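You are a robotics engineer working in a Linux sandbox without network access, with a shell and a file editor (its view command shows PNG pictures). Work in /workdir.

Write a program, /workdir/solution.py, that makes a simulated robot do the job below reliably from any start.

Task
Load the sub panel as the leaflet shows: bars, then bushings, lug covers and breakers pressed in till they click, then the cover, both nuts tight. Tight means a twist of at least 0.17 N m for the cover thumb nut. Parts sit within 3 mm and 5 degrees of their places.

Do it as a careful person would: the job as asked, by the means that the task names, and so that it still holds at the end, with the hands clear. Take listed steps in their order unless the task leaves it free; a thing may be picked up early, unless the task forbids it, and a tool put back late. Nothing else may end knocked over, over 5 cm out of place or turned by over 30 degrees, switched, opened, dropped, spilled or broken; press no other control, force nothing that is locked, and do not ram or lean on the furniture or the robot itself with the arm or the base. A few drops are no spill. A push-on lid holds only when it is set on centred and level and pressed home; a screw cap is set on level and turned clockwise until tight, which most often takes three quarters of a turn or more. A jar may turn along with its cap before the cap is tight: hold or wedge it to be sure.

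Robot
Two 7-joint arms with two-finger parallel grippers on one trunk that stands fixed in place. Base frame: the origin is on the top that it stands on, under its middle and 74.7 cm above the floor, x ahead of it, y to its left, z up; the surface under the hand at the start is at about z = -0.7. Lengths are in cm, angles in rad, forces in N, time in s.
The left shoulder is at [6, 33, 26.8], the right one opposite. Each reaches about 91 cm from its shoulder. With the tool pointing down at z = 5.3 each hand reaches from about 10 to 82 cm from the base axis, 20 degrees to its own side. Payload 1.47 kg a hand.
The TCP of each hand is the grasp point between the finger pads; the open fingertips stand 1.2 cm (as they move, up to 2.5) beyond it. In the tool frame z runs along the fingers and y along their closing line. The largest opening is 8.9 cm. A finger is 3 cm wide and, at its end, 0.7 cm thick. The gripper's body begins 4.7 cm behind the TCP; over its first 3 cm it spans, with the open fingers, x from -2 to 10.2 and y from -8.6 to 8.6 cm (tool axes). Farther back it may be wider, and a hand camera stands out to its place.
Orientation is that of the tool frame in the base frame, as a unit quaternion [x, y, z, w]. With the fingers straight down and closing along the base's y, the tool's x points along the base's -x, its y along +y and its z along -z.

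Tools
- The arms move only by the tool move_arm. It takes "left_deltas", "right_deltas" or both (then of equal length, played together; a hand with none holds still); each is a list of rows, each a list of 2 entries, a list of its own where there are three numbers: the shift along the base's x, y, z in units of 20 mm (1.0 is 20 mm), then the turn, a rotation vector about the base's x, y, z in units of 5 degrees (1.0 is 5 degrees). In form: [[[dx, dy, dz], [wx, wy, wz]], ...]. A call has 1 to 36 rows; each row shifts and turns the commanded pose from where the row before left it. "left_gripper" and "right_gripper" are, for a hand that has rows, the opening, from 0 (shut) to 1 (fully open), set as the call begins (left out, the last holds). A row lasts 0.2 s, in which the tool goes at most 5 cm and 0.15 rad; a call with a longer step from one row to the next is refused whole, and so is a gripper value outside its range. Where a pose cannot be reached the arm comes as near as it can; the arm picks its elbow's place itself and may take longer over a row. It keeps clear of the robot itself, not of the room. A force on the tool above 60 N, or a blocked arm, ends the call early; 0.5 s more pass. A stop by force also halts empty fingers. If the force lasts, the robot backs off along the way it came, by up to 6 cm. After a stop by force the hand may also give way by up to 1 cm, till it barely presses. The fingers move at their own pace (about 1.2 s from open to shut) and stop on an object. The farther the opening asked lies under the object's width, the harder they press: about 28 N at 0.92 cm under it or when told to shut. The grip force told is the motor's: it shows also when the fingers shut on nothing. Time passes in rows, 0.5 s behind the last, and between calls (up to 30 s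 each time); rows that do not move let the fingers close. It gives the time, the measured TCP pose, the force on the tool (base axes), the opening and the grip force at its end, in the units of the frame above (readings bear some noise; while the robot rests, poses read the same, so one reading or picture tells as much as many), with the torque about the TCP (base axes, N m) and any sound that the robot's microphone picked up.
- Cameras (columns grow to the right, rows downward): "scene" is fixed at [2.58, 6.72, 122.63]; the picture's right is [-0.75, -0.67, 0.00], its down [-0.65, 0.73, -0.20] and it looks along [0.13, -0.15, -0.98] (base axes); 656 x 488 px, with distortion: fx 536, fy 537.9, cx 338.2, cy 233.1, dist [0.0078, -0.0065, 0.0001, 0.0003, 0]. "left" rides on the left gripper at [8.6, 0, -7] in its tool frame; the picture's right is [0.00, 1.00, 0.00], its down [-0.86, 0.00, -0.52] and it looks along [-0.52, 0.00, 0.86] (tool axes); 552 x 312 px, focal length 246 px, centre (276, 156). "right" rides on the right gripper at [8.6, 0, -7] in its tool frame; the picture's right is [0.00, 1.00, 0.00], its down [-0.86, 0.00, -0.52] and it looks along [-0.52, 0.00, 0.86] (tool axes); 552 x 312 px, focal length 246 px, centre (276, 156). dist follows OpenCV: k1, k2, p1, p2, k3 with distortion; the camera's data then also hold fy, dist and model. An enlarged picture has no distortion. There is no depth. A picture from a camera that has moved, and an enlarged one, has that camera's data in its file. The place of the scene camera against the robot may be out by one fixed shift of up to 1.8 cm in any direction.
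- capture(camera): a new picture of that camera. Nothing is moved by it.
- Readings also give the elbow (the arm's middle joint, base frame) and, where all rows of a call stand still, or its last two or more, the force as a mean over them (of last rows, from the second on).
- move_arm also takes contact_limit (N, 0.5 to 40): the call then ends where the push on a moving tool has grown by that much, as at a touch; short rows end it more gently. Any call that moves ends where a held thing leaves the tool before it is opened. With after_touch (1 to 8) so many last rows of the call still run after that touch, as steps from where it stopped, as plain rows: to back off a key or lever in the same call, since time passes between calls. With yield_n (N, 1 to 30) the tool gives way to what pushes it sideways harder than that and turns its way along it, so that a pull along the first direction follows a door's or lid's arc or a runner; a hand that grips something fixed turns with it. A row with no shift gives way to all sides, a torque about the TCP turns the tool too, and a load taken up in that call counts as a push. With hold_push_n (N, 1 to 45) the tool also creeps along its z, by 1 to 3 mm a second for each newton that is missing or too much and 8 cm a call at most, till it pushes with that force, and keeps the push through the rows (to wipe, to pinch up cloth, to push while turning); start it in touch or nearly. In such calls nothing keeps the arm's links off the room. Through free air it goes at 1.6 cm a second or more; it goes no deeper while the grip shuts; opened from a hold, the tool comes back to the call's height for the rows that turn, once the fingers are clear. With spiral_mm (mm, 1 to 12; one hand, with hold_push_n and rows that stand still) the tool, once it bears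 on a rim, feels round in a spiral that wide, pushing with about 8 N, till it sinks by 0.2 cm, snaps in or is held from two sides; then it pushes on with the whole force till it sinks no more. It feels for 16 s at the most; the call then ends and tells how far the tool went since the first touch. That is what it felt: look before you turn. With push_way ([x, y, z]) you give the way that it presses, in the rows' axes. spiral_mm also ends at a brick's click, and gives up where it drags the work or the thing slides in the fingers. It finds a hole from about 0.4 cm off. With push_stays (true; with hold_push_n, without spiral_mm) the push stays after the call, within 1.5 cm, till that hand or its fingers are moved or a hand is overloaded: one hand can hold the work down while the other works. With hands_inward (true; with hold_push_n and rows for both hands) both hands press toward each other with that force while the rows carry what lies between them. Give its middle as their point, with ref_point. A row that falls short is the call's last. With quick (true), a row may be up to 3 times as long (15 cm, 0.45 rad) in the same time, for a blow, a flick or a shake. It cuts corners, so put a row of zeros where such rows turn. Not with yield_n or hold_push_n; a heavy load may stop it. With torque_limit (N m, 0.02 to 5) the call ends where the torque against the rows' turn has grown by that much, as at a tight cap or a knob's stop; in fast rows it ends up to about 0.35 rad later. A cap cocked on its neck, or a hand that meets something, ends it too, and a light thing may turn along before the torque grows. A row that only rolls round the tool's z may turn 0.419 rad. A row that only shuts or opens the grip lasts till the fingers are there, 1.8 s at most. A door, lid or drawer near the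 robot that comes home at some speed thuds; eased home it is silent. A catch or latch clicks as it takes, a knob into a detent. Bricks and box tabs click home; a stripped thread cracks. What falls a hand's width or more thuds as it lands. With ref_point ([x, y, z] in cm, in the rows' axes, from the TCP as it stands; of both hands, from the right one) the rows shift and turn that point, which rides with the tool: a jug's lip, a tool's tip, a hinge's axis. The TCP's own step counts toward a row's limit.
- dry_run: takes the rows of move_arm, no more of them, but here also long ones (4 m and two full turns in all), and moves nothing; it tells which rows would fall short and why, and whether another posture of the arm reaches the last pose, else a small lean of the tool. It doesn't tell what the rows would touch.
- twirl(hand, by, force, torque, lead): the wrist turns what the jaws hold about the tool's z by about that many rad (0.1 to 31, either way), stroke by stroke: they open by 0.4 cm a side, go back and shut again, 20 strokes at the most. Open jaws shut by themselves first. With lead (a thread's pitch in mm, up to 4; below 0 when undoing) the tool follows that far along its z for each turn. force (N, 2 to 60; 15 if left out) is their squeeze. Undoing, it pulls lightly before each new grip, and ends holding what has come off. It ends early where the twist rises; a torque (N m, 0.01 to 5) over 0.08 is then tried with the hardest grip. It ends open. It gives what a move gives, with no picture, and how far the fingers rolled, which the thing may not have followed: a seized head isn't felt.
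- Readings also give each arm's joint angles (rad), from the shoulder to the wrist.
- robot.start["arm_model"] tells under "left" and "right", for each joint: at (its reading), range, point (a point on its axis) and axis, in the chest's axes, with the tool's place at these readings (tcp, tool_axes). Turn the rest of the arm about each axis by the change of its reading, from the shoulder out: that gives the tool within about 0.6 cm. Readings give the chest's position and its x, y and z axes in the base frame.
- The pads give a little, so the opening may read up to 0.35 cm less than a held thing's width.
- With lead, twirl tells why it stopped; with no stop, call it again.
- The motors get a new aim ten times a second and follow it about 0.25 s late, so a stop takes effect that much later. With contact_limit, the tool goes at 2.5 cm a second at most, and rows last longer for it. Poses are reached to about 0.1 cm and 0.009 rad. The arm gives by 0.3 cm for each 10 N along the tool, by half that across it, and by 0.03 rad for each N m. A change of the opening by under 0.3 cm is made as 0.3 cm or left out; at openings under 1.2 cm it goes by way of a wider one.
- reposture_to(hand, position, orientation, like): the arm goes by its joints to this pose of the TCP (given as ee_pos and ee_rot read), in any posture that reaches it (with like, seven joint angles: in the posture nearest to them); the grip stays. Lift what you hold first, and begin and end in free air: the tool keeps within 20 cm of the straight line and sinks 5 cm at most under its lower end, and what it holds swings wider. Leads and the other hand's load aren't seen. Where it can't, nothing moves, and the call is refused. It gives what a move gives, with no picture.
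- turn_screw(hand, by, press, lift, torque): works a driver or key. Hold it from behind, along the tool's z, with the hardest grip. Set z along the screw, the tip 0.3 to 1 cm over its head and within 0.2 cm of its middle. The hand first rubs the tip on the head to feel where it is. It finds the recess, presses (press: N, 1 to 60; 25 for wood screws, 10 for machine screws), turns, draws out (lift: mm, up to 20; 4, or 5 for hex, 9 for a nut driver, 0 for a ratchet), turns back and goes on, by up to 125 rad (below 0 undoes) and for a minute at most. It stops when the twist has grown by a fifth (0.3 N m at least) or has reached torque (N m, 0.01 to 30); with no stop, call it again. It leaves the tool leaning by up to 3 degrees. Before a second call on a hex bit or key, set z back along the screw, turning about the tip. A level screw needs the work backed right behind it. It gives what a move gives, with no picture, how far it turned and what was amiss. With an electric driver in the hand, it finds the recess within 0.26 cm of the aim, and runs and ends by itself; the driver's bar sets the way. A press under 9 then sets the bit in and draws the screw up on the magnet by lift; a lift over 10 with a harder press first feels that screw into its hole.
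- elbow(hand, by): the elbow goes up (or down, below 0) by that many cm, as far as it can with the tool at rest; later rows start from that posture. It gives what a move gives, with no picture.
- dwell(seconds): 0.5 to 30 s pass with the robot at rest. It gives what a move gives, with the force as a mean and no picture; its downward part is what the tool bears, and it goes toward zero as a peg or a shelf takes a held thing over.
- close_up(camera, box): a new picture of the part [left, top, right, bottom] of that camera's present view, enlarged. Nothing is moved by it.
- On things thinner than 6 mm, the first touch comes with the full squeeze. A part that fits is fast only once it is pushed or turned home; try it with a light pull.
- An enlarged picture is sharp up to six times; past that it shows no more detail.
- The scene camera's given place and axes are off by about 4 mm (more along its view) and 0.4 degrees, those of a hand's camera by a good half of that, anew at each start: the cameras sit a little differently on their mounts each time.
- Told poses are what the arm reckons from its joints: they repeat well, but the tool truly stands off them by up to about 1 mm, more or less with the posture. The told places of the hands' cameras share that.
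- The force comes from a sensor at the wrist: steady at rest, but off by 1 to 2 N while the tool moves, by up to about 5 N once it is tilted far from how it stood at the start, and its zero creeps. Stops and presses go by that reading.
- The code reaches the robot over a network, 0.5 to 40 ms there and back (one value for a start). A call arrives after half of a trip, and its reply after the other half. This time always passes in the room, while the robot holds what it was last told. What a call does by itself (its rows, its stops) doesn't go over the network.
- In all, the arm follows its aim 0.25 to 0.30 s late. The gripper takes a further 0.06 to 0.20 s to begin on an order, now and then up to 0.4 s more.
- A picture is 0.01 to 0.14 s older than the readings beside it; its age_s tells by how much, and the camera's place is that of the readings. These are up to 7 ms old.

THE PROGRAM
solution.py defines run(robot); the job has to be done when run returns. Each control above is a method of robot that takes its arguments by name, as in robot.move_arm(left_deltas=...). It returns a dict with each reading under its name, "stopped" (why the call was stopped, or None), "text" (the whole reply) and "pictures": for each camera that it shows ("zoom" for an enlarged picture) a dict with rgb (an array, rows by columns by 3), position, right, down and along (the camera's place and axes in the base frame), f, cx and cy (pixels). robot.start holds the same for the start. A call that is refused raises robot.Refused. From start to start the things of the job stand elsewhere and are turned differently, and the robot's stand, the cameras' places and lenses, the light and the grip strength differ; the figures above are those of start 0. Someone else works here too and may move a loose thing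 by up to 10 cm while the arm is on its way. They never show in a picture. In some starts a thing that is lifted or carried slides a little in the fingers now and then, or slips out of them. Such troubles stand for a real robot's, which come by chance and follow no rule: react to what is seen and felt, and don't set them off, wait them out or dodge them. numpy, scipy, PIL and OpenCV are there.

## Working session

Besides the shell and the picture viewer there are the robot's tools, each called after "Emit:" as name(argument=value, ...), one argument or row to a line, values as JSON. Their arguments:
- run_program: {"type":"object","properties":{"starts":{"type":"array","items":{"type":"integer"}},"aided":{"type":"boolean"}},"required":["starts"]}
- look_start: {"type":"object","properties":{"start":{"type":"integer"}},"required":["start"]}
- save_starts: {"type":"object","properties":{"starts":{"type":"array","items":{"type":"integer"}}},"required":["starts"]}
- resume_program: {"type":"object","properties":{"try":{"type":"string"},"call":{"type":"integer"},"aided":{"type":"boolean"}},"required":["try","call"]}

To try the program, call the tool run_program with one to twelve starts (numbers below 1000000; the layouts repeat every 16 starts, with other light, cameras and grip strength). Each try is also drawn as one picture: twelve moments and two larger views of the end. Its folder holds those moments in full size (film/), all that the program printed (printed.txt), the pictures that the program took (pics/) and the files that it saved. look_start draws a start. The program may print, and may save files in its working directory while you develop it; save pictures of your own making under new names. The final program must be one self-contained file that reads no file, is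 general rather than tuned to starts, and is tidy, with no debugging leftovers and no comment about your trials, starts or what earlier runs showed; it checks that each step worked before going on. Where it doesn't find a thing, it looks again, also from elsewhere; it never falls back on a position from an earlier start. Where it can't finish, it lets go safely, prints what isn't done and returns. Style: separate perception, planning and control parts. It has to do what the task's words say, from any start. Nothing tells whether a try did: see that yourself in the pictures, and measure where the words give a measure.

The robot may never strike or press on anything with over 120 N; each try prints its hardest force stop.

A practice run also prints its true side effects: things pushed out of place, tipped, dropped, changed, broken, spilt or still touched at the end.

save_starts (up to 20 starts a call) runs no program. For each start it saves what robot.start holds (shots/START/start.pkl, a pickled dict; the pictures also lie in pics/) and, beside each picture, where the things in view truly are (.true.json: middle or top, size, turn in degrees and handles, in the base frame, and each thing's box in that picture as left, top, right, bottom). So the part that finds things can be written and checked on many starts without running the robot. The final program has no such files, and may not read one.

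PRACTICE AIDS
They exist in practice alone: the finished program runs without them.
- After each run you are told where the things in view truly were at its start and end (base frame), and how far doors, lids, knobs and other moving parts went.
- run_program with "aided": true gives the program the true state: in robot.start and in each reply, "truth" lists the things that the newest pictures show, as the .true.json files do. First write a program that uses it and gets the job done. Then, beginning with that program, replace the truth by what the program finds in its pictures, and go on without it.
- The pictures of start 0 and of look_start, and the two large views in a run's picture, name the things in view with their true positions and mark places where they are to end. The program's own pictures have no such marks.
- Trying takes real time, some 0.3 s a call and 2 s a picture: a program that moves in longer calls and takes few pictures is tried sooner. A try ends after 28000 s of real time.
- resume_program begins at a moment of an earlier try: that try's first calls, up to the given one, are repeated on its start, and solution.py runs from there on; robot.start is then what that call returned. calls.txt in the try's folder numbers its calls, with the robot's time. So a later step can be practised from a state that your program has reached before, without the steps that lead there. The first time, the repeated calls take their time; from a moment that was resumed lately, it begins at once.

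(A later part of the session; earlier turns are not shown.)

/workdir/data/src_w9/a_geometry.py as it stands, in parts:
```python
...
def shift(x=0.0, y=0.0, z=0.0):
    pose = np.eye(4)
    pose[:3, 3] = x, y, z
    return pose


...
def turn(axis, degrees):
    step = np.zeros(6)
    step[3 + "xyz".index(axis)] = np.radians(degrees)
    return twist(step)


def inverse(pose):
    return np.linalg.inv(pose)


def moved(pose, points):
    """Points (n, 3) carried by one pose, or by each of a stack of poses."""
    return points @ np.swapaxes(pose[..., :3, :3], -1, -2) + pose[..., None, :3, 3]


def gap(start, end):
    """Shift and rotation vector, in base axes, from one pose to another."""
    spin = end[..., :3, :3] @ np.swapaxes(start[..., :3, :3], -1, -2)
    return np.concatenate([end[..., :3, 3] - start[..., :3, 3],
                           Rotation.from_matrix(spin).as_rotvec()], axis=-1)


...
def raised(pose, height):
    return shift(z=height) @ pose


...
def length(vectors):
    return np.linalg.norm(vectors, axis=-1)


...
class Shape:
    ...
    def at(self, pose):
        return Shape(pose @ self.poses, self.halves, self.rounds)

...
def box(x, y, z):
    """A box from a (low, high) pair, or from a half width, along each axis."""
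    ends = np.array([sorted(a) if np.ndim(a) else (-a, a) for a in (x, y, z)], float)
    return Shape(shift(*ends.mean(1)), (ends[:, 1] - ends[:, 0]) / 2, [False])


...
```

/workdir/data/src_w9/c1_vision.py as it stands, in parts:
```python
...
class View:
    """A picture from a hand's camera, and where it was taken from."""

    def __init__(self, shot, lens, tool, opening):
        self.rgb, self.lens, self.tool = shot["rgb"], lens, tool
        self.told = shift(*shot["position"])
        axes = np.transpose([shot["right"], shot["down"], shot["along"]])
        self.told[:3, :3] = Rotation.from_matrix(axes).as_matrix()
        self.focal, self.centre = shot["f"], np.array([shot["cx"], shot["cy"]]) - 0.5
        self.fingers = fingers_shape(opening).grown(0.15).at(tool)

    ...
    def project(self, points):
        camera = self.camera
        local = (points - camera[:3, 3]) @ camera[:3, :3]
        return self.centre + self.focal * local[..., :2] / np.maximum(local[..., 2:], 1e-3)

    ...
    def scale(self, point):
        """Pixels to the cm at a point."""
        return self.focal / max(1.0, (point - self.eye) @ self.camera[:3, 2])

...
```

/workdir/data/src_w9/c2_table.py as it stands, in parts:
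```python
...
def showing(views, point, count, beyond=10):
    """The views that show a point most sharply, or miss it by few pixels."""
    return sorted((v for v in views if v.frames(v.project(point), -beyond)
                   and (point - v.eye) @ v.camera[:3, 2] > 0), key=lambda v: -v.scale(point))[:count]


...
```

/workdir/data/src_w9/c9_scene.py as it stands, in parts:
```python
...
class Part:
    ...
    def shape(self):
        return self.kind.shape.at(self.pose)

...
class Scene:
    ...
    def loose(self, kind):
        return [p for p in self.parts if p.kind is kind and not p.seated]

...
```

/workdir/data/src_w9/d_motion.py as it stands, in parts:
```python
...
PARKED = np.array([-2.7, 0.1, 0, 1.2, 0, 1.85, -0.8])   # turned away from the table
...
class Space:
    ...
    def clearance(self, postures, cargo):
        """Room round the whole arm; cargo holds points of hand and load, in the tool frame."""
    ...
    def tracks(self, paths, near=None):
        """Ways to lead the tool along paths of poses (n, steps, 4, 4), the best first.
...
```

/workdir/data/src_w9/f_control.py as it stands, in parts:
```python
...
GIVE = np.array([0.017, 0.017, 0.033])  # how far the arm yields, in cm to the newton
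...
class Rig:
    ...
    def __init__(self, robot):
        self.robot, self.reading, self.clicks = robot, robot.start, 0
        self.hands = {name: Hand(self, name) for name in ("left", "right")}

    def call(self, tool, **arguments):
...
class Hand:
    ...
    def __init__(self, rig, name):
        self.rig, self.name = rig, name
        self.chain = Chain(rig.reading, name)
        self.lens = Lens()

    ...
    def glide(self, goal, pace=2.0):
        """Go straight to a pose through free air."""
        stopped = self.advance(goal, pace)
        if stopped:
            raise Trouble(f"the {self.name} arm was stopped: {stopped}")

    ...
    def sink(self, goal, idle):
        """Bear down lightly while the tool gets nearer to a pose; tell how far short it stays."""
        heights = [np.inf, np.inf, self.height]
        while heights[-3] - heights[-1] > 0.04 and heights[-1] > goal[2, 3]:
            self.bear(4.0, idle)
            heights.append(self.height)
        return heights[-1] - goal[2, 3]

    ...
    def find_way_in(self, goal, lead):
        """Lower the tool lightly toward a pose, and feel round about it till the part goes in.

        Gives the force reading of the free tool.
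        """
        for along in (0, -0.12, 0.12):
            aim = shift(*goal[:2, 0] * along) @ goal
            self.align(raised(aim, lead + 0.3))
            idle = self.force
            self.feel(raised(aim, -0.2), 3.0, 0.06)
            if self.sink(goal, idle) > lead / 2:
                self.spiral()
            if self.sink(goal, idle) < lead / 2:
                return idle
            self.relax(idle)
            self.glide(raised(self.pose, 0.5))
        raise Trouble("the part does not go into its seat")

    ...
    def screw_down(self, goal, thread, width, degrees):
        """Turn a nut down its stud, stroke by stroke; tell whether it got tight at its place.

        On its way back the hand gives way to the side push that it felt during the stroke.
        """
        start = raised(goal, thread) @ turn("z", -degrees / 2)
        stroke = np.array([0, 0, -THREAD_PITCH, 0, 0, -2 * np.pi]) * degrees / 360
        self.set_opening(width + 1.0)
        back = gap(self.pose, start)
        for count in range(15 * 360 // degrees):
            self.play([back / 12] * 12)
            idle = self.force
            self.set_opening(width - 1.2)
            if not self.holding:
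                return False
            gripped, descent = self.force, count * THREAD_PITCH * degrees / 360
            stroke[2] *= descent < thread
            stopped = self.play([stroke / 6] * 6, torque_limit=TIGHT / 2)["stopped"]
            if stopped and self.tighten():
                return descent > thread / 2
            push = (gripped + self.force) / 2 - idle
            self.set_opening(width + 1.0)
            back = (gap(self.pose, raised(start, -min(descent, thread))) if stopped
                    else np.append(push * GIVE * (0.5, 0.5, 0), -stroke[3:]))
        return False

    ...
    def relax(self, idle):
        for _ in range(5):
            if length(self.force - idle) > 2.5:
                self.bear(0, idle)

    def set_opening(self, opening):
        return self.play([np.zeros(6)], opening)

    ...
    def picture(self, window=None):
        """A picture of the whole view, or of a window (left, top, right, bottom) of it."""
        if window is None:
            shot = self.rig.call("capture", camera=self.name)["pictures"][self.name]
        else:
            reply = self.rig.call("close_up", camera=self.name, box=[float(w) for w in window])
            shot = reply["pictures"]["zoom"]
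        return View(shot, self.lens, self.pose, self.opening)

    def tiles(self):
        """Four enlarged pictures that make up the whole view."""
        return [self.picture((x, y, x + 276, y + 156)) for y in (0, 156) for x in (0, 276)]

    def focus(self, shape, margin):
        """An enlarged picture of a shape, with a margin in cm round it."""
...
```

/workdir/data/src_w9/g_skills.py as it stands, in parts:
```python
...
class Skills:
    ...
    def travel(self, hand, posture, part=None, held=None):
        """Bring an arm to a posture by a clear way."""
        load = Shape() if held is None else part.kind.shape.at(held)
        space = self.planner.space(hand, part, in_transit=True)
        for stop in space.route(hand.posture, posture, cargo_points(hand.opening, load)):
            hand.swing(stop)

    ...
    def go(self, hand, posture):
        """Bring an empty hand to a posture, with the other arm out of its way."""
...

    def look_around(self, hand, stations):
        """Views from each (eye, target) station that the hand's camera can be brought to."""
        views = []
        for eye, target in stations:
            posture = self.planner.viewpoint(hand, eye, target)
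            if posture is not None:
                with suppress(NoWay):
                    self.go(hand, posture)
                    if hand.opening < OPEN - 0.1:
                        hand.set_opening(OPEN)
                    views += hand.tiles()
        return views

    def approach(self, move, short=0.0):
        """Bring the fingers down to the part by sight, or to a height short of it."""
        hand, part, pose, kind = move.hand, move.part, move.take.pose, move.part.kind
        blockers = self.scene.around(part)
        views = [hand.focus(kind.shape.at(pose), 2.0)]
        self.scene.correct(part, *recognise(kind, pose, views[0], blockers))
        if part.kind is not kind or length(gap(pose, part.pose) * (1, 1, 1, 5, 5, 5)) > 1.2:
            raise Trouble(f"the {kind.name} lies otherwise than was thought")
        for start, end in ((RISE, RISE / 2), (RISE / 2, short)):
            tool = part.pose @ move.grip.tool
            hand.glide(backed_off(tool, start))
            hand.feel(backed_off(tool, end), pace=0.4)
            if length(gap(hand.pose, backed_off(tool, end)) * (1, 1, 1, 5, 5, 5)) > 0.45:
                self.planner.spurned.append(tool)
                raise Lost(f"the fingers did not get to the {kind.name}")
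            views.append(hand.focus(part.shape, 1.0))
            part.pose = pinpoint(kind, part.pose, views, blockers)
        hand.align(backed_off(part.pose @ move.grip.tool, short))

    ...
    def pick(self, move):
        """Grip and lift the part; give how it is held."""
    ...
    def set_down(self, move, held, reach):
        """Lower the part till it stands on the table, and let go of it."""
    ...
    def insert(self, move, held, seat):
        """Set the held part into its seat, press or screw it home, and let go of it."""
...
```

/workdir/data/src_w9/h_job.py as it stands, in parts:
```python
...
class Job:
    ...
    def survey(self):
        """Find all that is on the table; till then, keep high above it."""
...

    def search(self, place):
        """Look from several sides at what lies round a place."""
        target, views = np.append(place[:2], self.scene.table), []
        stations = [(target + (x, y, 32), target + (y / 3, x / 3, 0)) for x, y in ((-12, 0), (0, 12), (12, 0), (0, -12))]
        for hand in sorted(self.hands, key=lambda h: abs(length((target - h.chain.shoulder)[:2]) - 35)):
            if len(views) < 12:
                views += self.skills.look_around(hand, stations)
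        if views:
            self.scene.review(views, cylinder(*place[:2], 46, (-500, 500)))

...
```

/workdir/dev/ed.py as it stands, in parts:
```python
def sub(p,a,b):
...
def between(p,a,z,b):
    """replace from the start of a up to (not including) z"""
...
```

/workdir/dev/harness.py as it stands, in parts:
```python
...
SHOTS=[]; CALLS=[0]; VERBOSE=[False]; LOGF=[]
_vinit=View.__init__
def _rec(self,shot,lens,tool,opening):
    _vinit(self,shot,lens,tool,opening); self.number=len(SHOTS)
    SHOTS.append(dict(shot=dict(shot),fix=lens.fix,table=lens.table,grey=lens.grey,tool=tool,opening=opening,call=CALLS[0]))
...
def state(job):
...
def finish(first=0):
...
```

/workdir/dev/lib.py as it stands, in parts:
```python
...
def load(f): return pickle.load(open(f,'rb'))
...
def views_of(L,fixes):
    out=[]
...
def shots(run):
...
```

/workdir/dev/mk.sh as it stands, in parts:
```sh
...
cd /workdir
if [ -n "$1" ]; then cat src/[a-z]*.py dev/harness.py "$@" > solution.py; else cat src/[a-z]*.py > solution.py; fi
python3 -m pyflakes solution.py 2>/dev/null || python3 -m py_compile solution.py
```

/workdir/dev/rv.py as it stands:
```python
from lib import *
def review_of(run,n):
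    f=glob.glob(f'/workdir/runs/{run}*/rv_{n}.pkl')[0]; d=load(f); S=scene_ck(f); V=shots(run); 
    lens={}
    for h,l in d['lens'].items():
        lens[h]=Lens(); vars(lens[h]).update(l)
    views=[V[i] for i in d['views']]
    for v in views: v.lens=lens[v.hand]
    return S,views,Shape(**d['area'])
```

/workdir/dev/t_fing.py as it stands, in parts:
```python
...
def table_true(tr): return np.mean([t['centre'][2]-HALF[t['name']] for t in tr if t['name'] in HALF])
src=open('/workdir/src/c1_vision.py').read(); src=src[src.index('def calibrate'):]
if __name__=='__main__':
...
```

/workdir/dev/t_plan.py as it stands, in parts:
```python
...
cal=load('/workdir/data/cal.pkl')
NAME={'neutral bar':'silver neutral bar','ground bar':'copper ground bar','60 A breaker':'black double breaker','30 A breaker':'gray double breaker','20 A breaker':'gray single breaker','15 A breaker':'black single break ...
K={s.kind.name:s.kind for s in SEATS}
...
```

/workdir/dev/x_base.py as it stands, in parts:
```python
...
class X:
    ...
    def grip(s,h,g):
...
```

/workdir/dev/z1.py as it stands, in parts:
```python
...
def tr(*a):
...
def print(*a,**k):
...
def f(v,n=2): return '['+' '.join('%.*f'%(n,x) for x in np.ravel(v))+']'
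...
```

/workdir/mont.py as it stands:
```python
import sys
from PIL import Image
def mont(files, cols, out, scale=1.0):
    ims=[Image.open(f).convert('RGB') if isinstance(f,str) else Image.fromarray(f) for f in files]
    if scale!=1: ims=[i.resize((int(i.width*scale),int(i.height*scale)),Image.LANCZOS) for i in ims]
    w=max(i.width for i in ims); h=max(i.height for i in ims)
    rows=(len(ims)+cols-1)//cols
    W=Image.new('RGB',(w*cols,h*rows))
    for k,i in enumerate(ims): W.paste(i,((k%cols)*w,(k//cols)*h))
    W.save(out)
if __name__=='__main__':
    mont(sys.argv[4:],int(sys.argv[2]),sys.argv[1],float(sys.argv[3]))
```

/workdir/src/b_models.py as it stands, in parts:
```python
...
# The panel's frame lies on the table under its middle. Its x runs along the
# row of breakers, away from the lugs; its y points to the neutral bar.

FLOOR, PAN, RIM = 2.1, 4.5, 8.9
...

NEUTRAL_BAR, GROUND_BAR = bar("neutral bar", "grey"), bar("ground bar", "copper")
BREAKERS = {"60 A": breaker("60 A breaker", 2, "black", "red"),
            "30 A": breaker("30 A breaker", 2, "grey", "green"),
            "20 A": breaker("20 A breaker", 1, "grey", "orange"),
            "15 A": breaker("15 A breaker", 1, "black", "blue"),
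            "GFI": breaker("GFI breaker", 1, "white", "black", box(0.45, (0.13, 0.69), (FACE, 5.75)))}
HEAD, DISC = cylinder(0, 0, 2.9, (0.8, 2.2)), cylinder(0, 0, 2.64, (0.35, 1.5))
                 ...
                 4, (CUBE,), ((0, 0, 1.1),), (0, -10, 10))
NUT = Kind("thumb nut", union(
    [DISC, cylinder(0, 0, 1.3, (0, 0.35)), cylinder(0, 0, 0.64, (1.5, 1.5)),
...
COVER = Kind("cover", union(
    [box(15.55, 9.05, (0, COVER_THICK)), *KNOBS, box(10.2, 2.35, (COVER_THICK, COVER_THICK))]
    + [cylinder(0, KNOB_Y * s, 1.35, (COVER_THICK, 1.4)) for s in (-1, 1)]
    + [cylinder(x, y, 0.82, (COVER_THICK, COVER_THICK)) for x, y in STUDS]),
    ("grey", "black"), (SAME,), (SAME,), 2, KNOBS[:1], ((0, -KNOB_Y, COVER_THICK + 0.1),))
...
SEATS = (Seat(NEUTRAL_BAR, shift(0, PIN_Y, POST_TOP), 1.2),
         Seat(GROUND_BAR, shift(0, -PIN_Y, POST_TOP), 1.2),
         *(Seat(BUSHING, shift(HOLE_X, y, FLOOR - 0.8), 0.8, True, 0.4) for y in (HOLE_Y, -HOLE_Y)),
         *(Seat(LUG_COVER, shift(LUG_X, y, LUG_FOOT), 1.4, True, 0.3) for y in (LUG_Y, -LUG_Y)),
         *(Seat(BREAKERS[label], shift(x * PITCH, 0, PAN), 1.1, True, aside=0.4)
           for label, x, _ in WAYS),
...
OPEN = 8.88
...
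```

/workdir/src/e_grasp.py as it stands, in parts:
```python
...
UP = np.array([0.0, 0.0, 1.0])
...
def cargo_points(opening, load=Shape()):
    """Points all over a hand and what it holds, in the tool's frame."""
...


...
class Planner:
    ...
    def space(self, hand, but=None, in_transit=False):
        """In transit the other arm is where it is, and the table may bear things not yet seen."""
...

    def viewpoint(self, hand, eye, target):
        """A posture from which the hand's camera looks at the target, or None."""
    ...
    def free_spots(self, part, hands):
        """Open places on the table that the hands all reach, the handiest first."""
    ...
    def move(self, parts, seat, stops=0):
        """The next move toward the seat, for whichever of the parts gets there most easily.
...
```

```bash
cd /workdir/dev && cat > r.py <<'E'
from rv import *
S,views,area=review_of('047_start32',327); V=shots('047_start32')
p=np.array([49.5,23.8,0.4]); ims=[]
def crop(v,p,r=2.2):
    c=v.project(p); h=r*v.scale(p); M=np.array([[110/h,0,110-c[0]*110/h],[0,110/h,110-c[1]*110/h]]); return cv2.warpAffine(v.rgb,M,(220,220),flags=cv2.INTER_CUBIC)
ims=[crop(v,p) for v in showing(views,p,6)][:6]
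while len(ims)<6: ims.append(ims[0]*0)
ims+=[crop(V[i],p) for i in (120,121,122)]+[crop(V[i],np.array([46,16,0.4])) for i in (124,125)]+[crop(V[100],np.array([39.8,16.9,0.4]))]
cv2.imwrite('/workdir/pics/a.png',np.vstack([np.hstack(ims[:6]),np.hstack(ims[6:])])[...,::-1])
print([t for t in V[121].truth if 'lug' in t['name']])
E
python3 r.py
```

```text
[{'name': 'yellow lug cover', 'centre': [26.6, 14.6, 0.4], 'size': [2.1, 2.1, 2.1], 'yaw': -109.0, 'tilt': 0, 'foot_top_z': [-0.7, 1.4]}, {'name': 'yellow lug cover', 'centre': [49.5, 23.7, 0.4], 'size': [2.1, 2.1, 2.1], 'yaw': -67.0, 'tilt': 90, 'foot_top_z': [-0.7, 1.4]}]
```

View /workdir/pics/a.png

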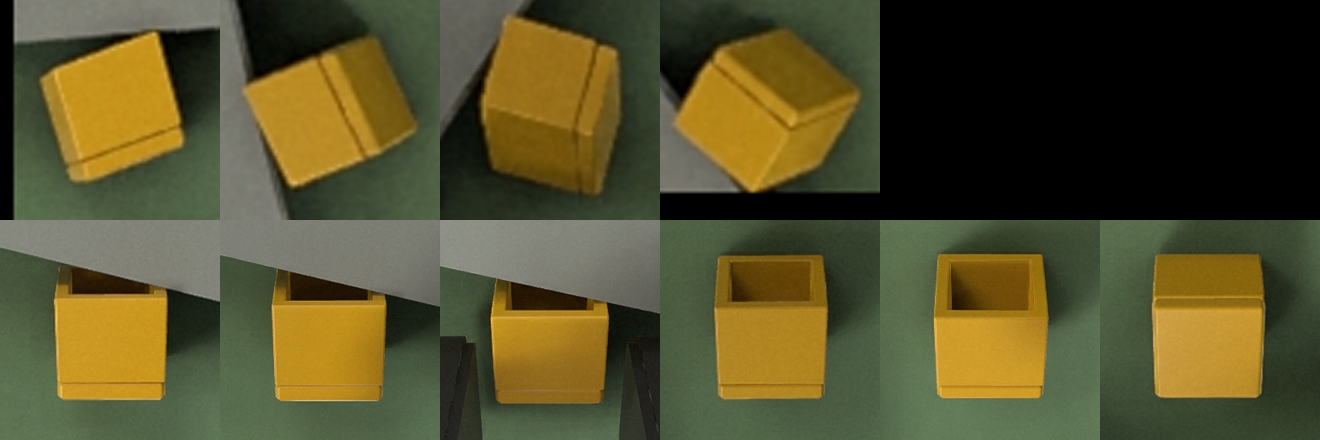

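```bash
cd /workdir && python3 - <<'E'
import sys; sys.path.insert(0,'dev')
from ed import *
# screw_down keeps its height
sub('src/f_control.py','''            back = (gap(self.pose, raised(start, -min(descent, thread))) if stopped
                    else np.append(push * GIVE * (0.5, 0.5, 0), -stroke[3:]))
''','''            back = gap(self.pose, raised(start, -min(descent, thread)))
            if not stopped:
                back[:2], back[3:] = (push * GIVE / 2)[:2], -stroke[3:]
''')
# a part that sinks beside its seat is not in it
sub('src/f_control.py','''            if self.sink(goal, idle) < lead / 2:
                return idle
            self.relax(idle)
            self.glide(raised(self.pose, 0.5))
''','''            if self.sink(goal, idle) < lead / 2 and length(gap(self.pose, goal)[:2]) < 0.55:
                return idle
            self.relax(idle)
            self.glide(raised(self.pose, goal[2, 3] + lead + 0.6 - self.height))
''')
between('src/g_skills.py','    def look_around(self','    def approach(self','''    def look_from(self, hand, posture, subject=None):
        """One enlarged view of a subject, or else views of all that shows from a posture."""
        self.go(hand, posture)
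        if hand.opening < OPEN - 0.1:
            hand.set_opening(OPEN)
        return hand.tiles() if subject is None else [hand.focus(subject, 0.5)]

    def look_around(self, hand, stations, subject=None):
        """Views from each (eye, target) station that the hand's camera can be brought to."""
        views = []
        for eye, target in stations:
            posture = self.planner.viewpoint(hand, eye, target)
            if posture is not None:
                with suppress(NoWay):
                    views += self.look_from(hand, posture, subject)
        return views

''')
sub('src/c1_vision.py','''    def __init__(self, shot, lens, tool, opening):
        self.rgb, self.lens, self.tool = shot["rgb"], lens, tool
''','''    def __init__(self, shot, lens, tool, opening, posture=None):
        self.rgb, self.lens, self.tool, self.posture = shot["rgb"], lens, tool, posture
''')
sub('src/f_control.py','View(shot, self.lens, self.pose, self.opening)','View(shot, self.lens, self.pose, self.opening, self.posture)')
sub('dev/harness.py','''def _rec(self,shot,lens,tool,opening):
    _vinit(self,shot,lens,tool,opening);''','''def _rec(self,shot,lens,tool,opening,posture=None):
    _vinit(self,shot,lens,tool,opening,posture);''')
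sub('src/h_job.py','''    def search(self, place):''','''    def views_of(self, subject, height, aside):
        """Enlarged views of a box from all four sides, as far as the hands get there."""
        target, views = subject.poses[0, :3, 3], []
        for x, y in ((-1, 0), (0, 1), (1, 0), (0, -1)):
            eye = target + height * UP + subject.poses[0, :3, :2] @ np.multiply(aside, (x, y))
            hands = sorted(self.hands, key=lambda hand: -length(hand.posture - PARKED))
            tries = (self.skills.look_around(hand, [(eye, target)], subject) for hand in hands)
            views += next(filter(None, tries), [])
        return views

    def search(self, place):''')
E
grep -n -A8 'def between' dev/ed.py; grep -n 'def approach' src/g_skills.py
cat > dev/x2.py <<'E'
def run(robot):
    job=Job(robot); S=job.scene; sk=job.skills; pl=job.planner; rng=np.random.default_rng(int(abs(sum(robot.start['pictures']['left']['rgb'][::9,::9].astype(int).ravel())))); out=[]
    try:
        job.survey(); parts=[p for p in S.parts if p.kind is not COVER]; rng.shuffle(parts); cover=S.loose(COVER)[0]
        spots=[(-10,0),(9,0),(0,0)]; 
        for i,part in enumerate(parts):
          try:
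            seat=next(s for s in SEATS if s.kind is part.kind); m=pl.move([part],seat)
            if not m.grip.width: continue
            hand=m.hand; where='panel' if i in (1,5,9,12) else 'cover' if i==7 else 'table'; before=[]
            if where=='panel':
                subject=box(15.5,9,(FLOOR,RIM+2)).at(S.panel); spot=moved(S.panel,np.array([[rng.uniform(-12,12),rng.uniform(-5,5),15]]))[0]
            elif where=='cover':
                subject=box(15.5,9,(0,4)).at(cover.pose); spot=moved(cover.pose,np.array([[rng.uniform(-10,10),rng.uniform(-5,5),9]]))[0]
            else: spot=list(pl.free_spots(part,[hand]))[rng.integers(3)][:3,3]+(0,0,15)
            if where!='table': before=job.views_of(subject,30,(12,8))
            held=sk.pick(m); sp=pl.space(hand,part,True); q=None
            for _ in range(40):
                T=shift(*spot)@turn('z',rng.uniform(0,360))@turn('x',180-rng.uniform(10,55))@turn('z',rng.uniform(0,360))@shift(z=-2)
                t=sp.tracks(T[None,None])
                if t and sp.clearance(t[0][2],cargo_points(hand.opening,part.kind.shape.at(held)))[0]>1: q=t[0][2][0]; break
            if q is None: sk.set_down(m,held,m.take); continue
            sk.travel(hand,q,part,held); hand.set_opening(OPEN); S.parts.remove(part); job.rig.call('dwell',seconds=2)
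            after=[]
            for v in before: after+=sk.look_from(next(h for h in job.hands if h.lens is v.lens),v.posture,subject)
            target=np.append(spot[:2],S.table); wide=[]
            if where=='table': wide=sk.look_around(hand,[(target + (x, y, 32), target + (y / 3, x / 3, 0)) for x, y in ((-12, 0), (0, 12), (12, 0), (0, -12))])
            key={'neutral bar':'silver','ground bar':'copper','60 A breaker':'black double','30 A breaker':'gray double','20 A breaker':'gray single','15 A breaker':'black single','GFI breaker':'white','bushing':'bushing','lug cover':'lug','thumb nut':'nut'}[part.kind.name]
            ts=[t for v in after+wide for t in SHOTS[v.number]['truth'] if key in t['name'] and all(length(p.middle-t['centre'])>1 for p in S.parts) and all(length(np.subtract(o['truth']['centre'],t['centre']))>1 for o in out)]
            if not ts: tr('lost',part.kind.name); continue
            t=min(ts,key=lambda t:length(spot-t['centre'])); c=np.array(t['centre']); r=length(moved(inverse(part.kind.middle),part.kind.corners)).max()
            st=state(job); S.fixtures=S.fixtures+box(r*0.5,r*0.5,(t['foot_top_z'][0],t['foot_top_z'][1])).at(shift(*c[:2]))
            close=job.views_of(box(r,r,1).at(shift(*c)),20,(8,8) if where=='panel' else (14,14))
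            out.append(dict(kind=part.kind.name,where=where,truth=t,state=st,**{k:[v.number for v in vs] for k,vs in dict(before=before,after=after,wide=wide,close=close).items()}))
            tr(part.kind.name,where,f(spot,0),t['centre'],t['tilt'],len(before),len(close)); pickle.dump(out,open('drops.pkl','wb'))
          except Trouble as e:
            tr('trouble',e)
            if hand.holding: hand.set_opening(OPEN)
    finally: finish()
E
dev/mk.sh dev/z1.py dev/x2.py
```

```text
5:def between(p,a,z,b):
6-    """replace from the start of a up to (not including) z"""
7-    import glob
8-    p=p if '/' in p else glob.glob('/workdir/src/'+p+'*')[0]
9-    s=open(p).read(); assert s.count(a)==1,(p,a,s.count(a)); i=s.index(a); j=s.index(z,i+1) if z else len(s); open(p,'w').write(s[:i]+b+s[j:])
47:    def approach(self, move, short=0.0):
```

Emit:
run_program(
  starts=[16,20,23,28],
  aided=true,
)

```text
start 16: the program ran to its end; ended at 830 s after 723 calls; force stops 0; side effects: wj cb gfci was dropped, not set down; wj cb b0 was dropped, not set down; wj cb b1 was dropped, not set down; picture: runs/051_start16/film.png
truly, at the start (base frame, cm): silver neutral bar middle [40.3, -51.8, 0.1], turned -90.0 degrees; copper ground bar middle [44.2, -18.8, 0.1], turned -120.0 degrees; gray panel cover middle [46.5, 40.3, 2.0], turned 97.0 degrees; black double breaker middle [17.4, -26.0, 1.8], turned -105.0 degrees; black single breaker middle [34.5, -36.9, 0.6], turned 126.0 degrees; gray double breaker middle [43.7, 1.6, 1.8], turned -25.0 degrees; white single breaker middle [32.6, -49.4, 0.6], turned 158.0 degrees; black single breaker middle [56.9, -32.6, 0.6], turned -87.0 degrees; black cable bushing middle [15.5, 16.5, 0.5], turned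 -164.0 degrees; yellow lug cover middle [26.6, 14.6, 0.4], turned -109.0 degrees; cover thumb nut middle [34.6, 14.2, 0.1], turned -70.0 degrees; black cable bushing middle [15.1, -5.7, 0.5], turned -180.0 degrees; yellow lug cover middle [39.8, 16.9, 0.4], turned 157.0 degrees; cover thumb nut middle [25.5, 20.1, 0.1], turned -80.0 degrees; leaflet middle [63.5, -1.4, 12.6], turned -90.0 degrees
truly, at the end (base frame, cm): silver neutral bar middle [43.0, 34.0, 1.6], turned -3.0 degrees; copper ground bar middle [43.9, -26.8, 0.1], turned -124.0 degrees; gray panel cover middle [46.5, 40.3, 2.0], turned 97.0 degrees; black double breaker middle [29.4, 6.7, 7.3], turned 107.0 degrees; gray single breaker middle [11.5, -45.6, 0.6], turned 104.0 degrees; black single breaker middle [42.5, -36.6, 0.6], turned 161.0 degrees; gray double breaker middle [30.4, -12.5, 7.5], turned -144.0 degrees; white single breaker middle [41.9, -51.3, 0.6], turned -103.0 degrees; black single breaker middle [58.7, -36.6, 0.6], turned -156.0 degrees; black cable bushing middle [25.3, 37.6, 0.5], turned 25.0 degrees; yellow lug cover middle [32.6, -28.8, 0.4], turned 73.0 degrees; cover thumb nut middle [50.9, 4.4, 0.1], turned 112.0 degrees; black cable bushing middle [-1.0, -8.9, 0.5], turned -110.0 degrees; yellow lug cover middle [14.9, -20.5, 0.4], turned -78.0 degrees; leaflet middle [63.5, -1.4, 12.6], turned -90.0 degrees; panel cover rest middle [40.5, 35.5, 0.0], turned -78.0 degrees

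start 20: the program ran to its end; ended at 1208 s after 1024 calls; force stops 0; side effects: wj ground was dropped, not set down; wj cb b0 was dropped, not set down; wj cb main was dropped, not set down; picture: runs/051_start20/film.png
truly, at the start (base frame, cm): silver neutral bar middle [33.1, -47.7, 0.2], turned 152.0 degrees; copper ground bar middle [53.5, -38.9, 0.2], turned -28.0 degrees; gray panel cover middle [31.2, 44.5, 2.1], turned 99.0 degrees; black double breaker middle [15.0, 6.6, 1.9], turned -15.0 degrees; gray single breaker middle [12.5, -4.8, 0.7], turned 9.0 degrees; black single breaker middle [47.8, -12.5, 0.7], turned 44.0 degrees; gray double breaker middle [57.8, -27.8, 1.9], turned -46.0 degrees; white single breaker middle [28.8, -29.9, 0.7], turned -28.0 degrees; black single breaker middle [41.1, -27.1, 0.7], turned -128.0 degrees; black cable bushing middle [43.6, 16.6, 0.6], turned -4.0 degrees; yellow lug cover middle [48.2, 2.8, 0.5], turned -122.0 degrees; cover thumb nut middle [47.2, 34.2, 0.2], turned -25.0 degrees; black cable bushing middle [54.2, 5.1, 0.6], turned -23.0 degrees; yellow lug cover middle [49.3, 24.2, 0.5], turned -166.0 degrees; leaflet middle [68.2, -0.2, 12.7], turned -90.0 degrees
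truly, at the end (base frame, cm): silver neutral bar middle [24.6, -52.0, 0.0], turned -138.0 degrees; copper ground bar middle [55.4, -44.5, 0.0], turned -49.0 degrees; gray panel cover middle [31.2, 44.5, 2.1], turned 99.0 degrees; black double breaker middle [38.9, -31.6, 2.7], turned 83.0 degrees; gray single breaker middle [35.7, 36.7, 2.4], turned 75.0 degrees; black single breaker middle [45.7, -22.8, 0.7], turned 130.0 degrees; gray double breaker middle [12.9, 15.0, 1.9], turned -89.0 degrees; white single breaker middle [37.0, -1.0, 5.5], turned 1.0 degrees; black single breaker middle [28.3, -3.2, 5.9], turned 1.0 degrees; black cable bushing middle [53.3, -0.4, 0.6], turned 162.0 degrees; yellow lug cover middle [54.6, 23.9, 0.5], turned 33.0 degrees; cover thumb nut middle [67.2, 45.0, 0.2], turned -136.0 degrees; black cable bushing middle [52.7, 38.6, 0.9], turned -10.0 degrees; yellow lug cover middle [37.5, 1.1, 2.6], turned -69.0 degrees; cover thumb nut middle [29.2, 3.5, 4.7], turned -76.0 degrees; leaflet middle [68.2, -0.2, 12.7], turned -90.0 degrees

start 23: the program ran to its end; ended at 1129 s after 962 calls; force stops 0; side effects: wj cb main on the floor; wj cb gfci on the floor; wj nut0 on the floor; wj cb b0 was dropped, not set down; wj cb gfci was dropped, not set down; wj cb main was dropped, not set down; picture: runs/051_start23/film.png
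truly, at the start (base frame, cm): silver neutral bar middle [31.4, -47.3, 0.3], turned 118.0 degrees; copper ground bar middle [60.3, -33.2, 0.3], turned -95.0 degrees; gray panel cover middle [39.0, 40.6, 2.2], turned -136.0 degrees; black double breaker middle [19.9, -18.6, 2.0], turned 23.0 degrees; gray single breaker middle [49.3, -19.0, 0.8], turned -123.0 degrees; black single breaker middle [40.1, -41.1, 0.8], turned -166.0 degrees; gray double breaker middle [14.8, -6.9, 2.0], turned -72.0 degrees; white single breaker middle [51.8, -38.1, 0.8], turned 71.0 degrees; black single breaker middle [37.1, -22.2, 0.8], turned -11.0 degrees; black cable bushing middle [36.1, 20.2, 0.7], turned -66.0 degrees; cover thumb nut middle [51.2, 15.6, 0.3], turned 113.0 degrees; black cable bushing middle [11.3, 24.0, 0.7], turned 64.0 degrees; yellow lug cover middle [46.7, -7.2, 0.6], turned 152.0 degrees; cover thumb nut middle [41.3, 13.1, 0.3], turned -13.0 degrees; leaflet middle [66.8, 2.1, 12.8], turned -81.0 degrees; panel cover rest middle [41.7, 37.7, 0.2], turned -63.0 degrees
truly, at the end (base frame, cm):

start 28: the program ran to its end; ended at 1145 s after 962 calls; force stops 0; side effects: none; picture: runs/051_start28/film.png
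truly, at the start (base frame, cm): silver neutral bar middle [30.8, -56.8, 0.1], turned -28.0 degrees; copper ground bar middle [48.6, -38.8, 0.1], turned 92.0 degrees; gray panel cover middle [47.7, 37.4, 1.7], turned -5.0 degrees; black double breaker middle [19.4, -32.3, 1.8], turned -117.0 degrees; gray single breaker middle [9.1, -12.6, 0.6], turned 87.0 degrees; black single breaker middle [36.2, -29.5, 0.6], turned 14.0 degrees; gray double breaker middle [14.2, -1.9, 1.8], turned -28.0 degrees; white single breaker middle [45.4, -11.8, 0.6], turned -56.0 degrees; black single breaker middle [11.4, -44.3, 0.6], turned -87.0 degrees; black cable bushing middle [50.8, -3.3, 0.5], turned 69.0 degrees; yellow lug cover middle [45.1, -1.2, 0.4], turned -62.0 degrees; black cable bushing middle [15.2, 7.0, 0.5], turned -119.0 degrees; yellow lug cover middle [20.2, 20.0, 0.4], turned 102.0 degrees; cover thumb nut middle [47.4, 8.3, 0.1], turned 81.0 degrees; leaflet middle [64.8, -15.5, 12.6], turned -97.0 degrees
truly, at the end (base frame, cm): silver neutral bar middle [29.2, -56.3, -0.1], turned 88.0 degrees; copper ground bar middle [24.2, -12.7, 2.2], turned 84.0 degrees; gray panel cover middle [47.7, 37.4, 1.7], turned -5.0 degrees; black double breaker middle [19.4, -32.3, 1.8], turned -117.0 degrees; black single breaker middle [34.6, 0.7, 6.1], turned -6.0 degrees; gray double breaker middle [25.7, -14.3, 7.1], turned -6.0 degrees; white single breaker middle [44.6, -56.0, 0.6], turned -134.0 degrees; black single breaker middle [15.4, 6.1, 3.1], turned 4.0 degrees; black cable bushing middle [29.7, 20.3, 0.5], turned 111.0 degrees; yellow lug cover middle [56.2, 6.8, 0.4], turned -147.0 degrees; cover thumb nut middle [25.5, -19.5, 2.2], turned 22.0 degrees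; black cable bushing middle [32.1, -35.8, 0.8], turned -130.0 degrees; yellow lug cover middle [47.8, -36.7, 0.4], turned -160.0 degrees; cover thumb nut middle [32.4, 20.8, 0.7], turned 161.0 degrees; leaflet middle [64.8, -15.5, 12.6], turned -97.0 degrees
```

```bash
cd /workdir && for s in 16 20 23 28; do echo == $s; grep -v '^  ' runs/051_start$s/trace.txt | cut -c1-110; done
```

```text
== 16
15 A breaker table [58 -38 14] [58.7, -36.6, 0.6] 90 0 3
trouble the ground bar could not be lifted
lost thumb nut
lost lug cover
trouble the part slipped out of the fingers
lost 60 A breaker
lost lug cover
lost neutral bar
lost GFI breaker
lost bushing
lost bushing
lost 15 A breaker
lost 30 A breaker
lost thumb nut
== 20
thumb nut table [52 34 14] [67.2, 45.0, 0.2] 0 0 3
15 A breaker panel [28 -0 14] [28.5, -3.1, 5.8] 82 4 4
15 A breaker table [42 -26 14] [45.7, -22.8, 0.7] 90 0 4
bushing table [50 -8 14] [53.3, -0.4, 0.6] 180 0 3
60 A breaker table [38 -38 14] [38.9, -31.6, 2.7] 0 0 4
lug cover panel [29 -1 14] [37.5, 1.1, 2.6] 90 4 4
ground bar table [58 -48 14] [55.4, -44.5, 0.0] 90 0 4
20 A breaker cover [35 37 10] [35.7, 36.7, 2.4] 90 4 4
30 A breaker table [12 16 14] [12.9, 15.0, 1.9] 90 0 3
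thumb nut panel [28 -5 14] [29.2, 3.5, 4.7] 0 4 4
neutral bar table [26 -52 14] [24.6, -52.0, 0.0] 90 0 4
bushing table [52 30 14] [52.7, 38.6, 0.9] 37 0 4
GFI breaker panel [36 -1 14] [37.0, -1.0, 5.5] 112 4 4
lug cover table [50 14 14] [54.6, 23.9, 0.5] 90 0 3
== 23
60 A breaker table [12 -18 15] [14.0, -5.6, -72.0] 90 0 0
bushing panel [29 -0 15] [25.5, 1.3, 3.1] 90 4 4
thumb nut table [60 32 15] [74.1, 82.8, -73.7] 0 0 0
GFI breaker table [22 -56 15] [16.0, -91.9, -73.2] 90 0 0
ground bar table [60 -34 15] [62.2, -31.3, 0.1] 90 0 3
thumb nut panel [34 8 15] [35.9, 10.8, 2.4] 0 4 4
20 A breaker table [50 2 15] [48.0, 12.6, 0.8] 90 0 4
lug cover cover [35 32 10] [20.0, 26.5, 0.6] 90 4 3
bushing table [52 -22 15] [54.2, -20.1, 0.7] 0 0 3
30 A breaker panel [29 0 15] [28.5, 3.9, 7.5] 154 4 4
lost neutral bar
lost 15 A breaker
lost lug cover
lost 15 A breaker
== 28
bushing table [44 16 14] [32.9, 19.7, 0.5] 0 0 4
ground bar panel [26 -10 14] [24.2, -12.7, 2.2] 180 4 4
lug cover table [50 0 14] [56.2, 6.8, 0.4] 90 0 3
neutral bar table [28 -54 14] [29.2, -56.3, -0.1] 90 0 4
thumb nut table [42 16 14] [32.4, 20.8, 0.7] 90 0 4
15 A breaker panel [33 2 14] [34.6, 0.7, 6.1] 72 4 4
lug cover table [36 -36 14] [47.8, -36.7, 0.4] 90 0 3
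20 A breaker cover [56 38 10] [55.0, 35.8, 2.1] 80 4 4
bushing table [36 -36 14] [32.1, -35.8, 0.8] 90 0 4
thumb nut panel [31 -17 14] [25.5, -19.5, 2.2] 98 4 4
15 A breaker table [12 14 14] [15.4, 6.1, 3.1] 90 0 4
GFI breaker table [44 -50 14] [44.6, -56.0, 0.6] 90 0 4
30 A breaker panel [27 -15 14] [25.7, -14.3, 7.1] 80 4 4
trouble no hand reaches the seat of the 60 A breaker
```

View /workdir/runs/051_start23/film.png

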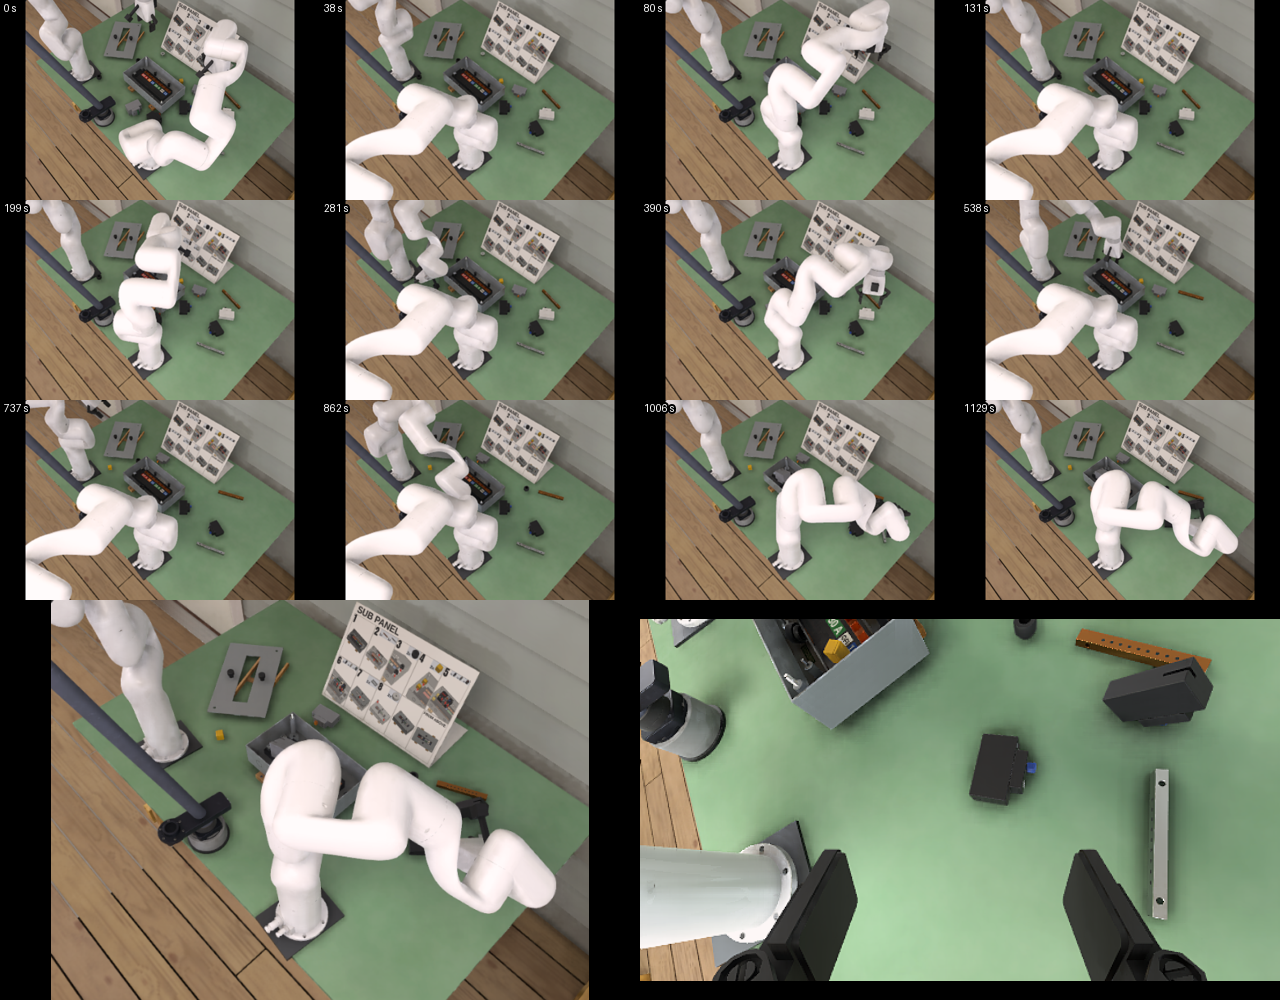

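```bash
cd /workdir && cat > dev/r.py <<'E'
from lib import *
for s in (16,23):
    D=load(f'/workdir/runs/051_start{s}/shots.pkl'); print(s,' '.join('%d'%len(d.get('truth',[])) for d in D[60::6]))
E
python3 dev/r.py; grep -n 'heard' runs/051_start23/trace.txt | head -12 | cut -c1-150; grep -c . runs/051_start16/calls.txt
```

```text
16 15 15 15 15 15 14 15 15 0 0 0 0 0 0 0 0 0 0 0 0 0 0 0 0 0 0 0 0 0 0 0 0 0 0 0 0 0 0
23 15 15 14 14 16 15 16 15 15 15 14 14 16 15 16 16 16 16 14 14 14 15 15 14 16 16 16 15 16 16 16 15 15 16 15 16 16 16 14 16 14 0 0 0 0 0 0 0 0 0 0 0
9:   heard: thud c214
10:   heard: thud c215
13:   heard: thud c263
16:   heard: thud, thud, thud c315
19:   heard: thud, thud c365
22:   heard: thud c414
27:   heard: thud c540
32:   heard: thud c665
39:   heard: thud c840
44:   heard: thud c936
721
```

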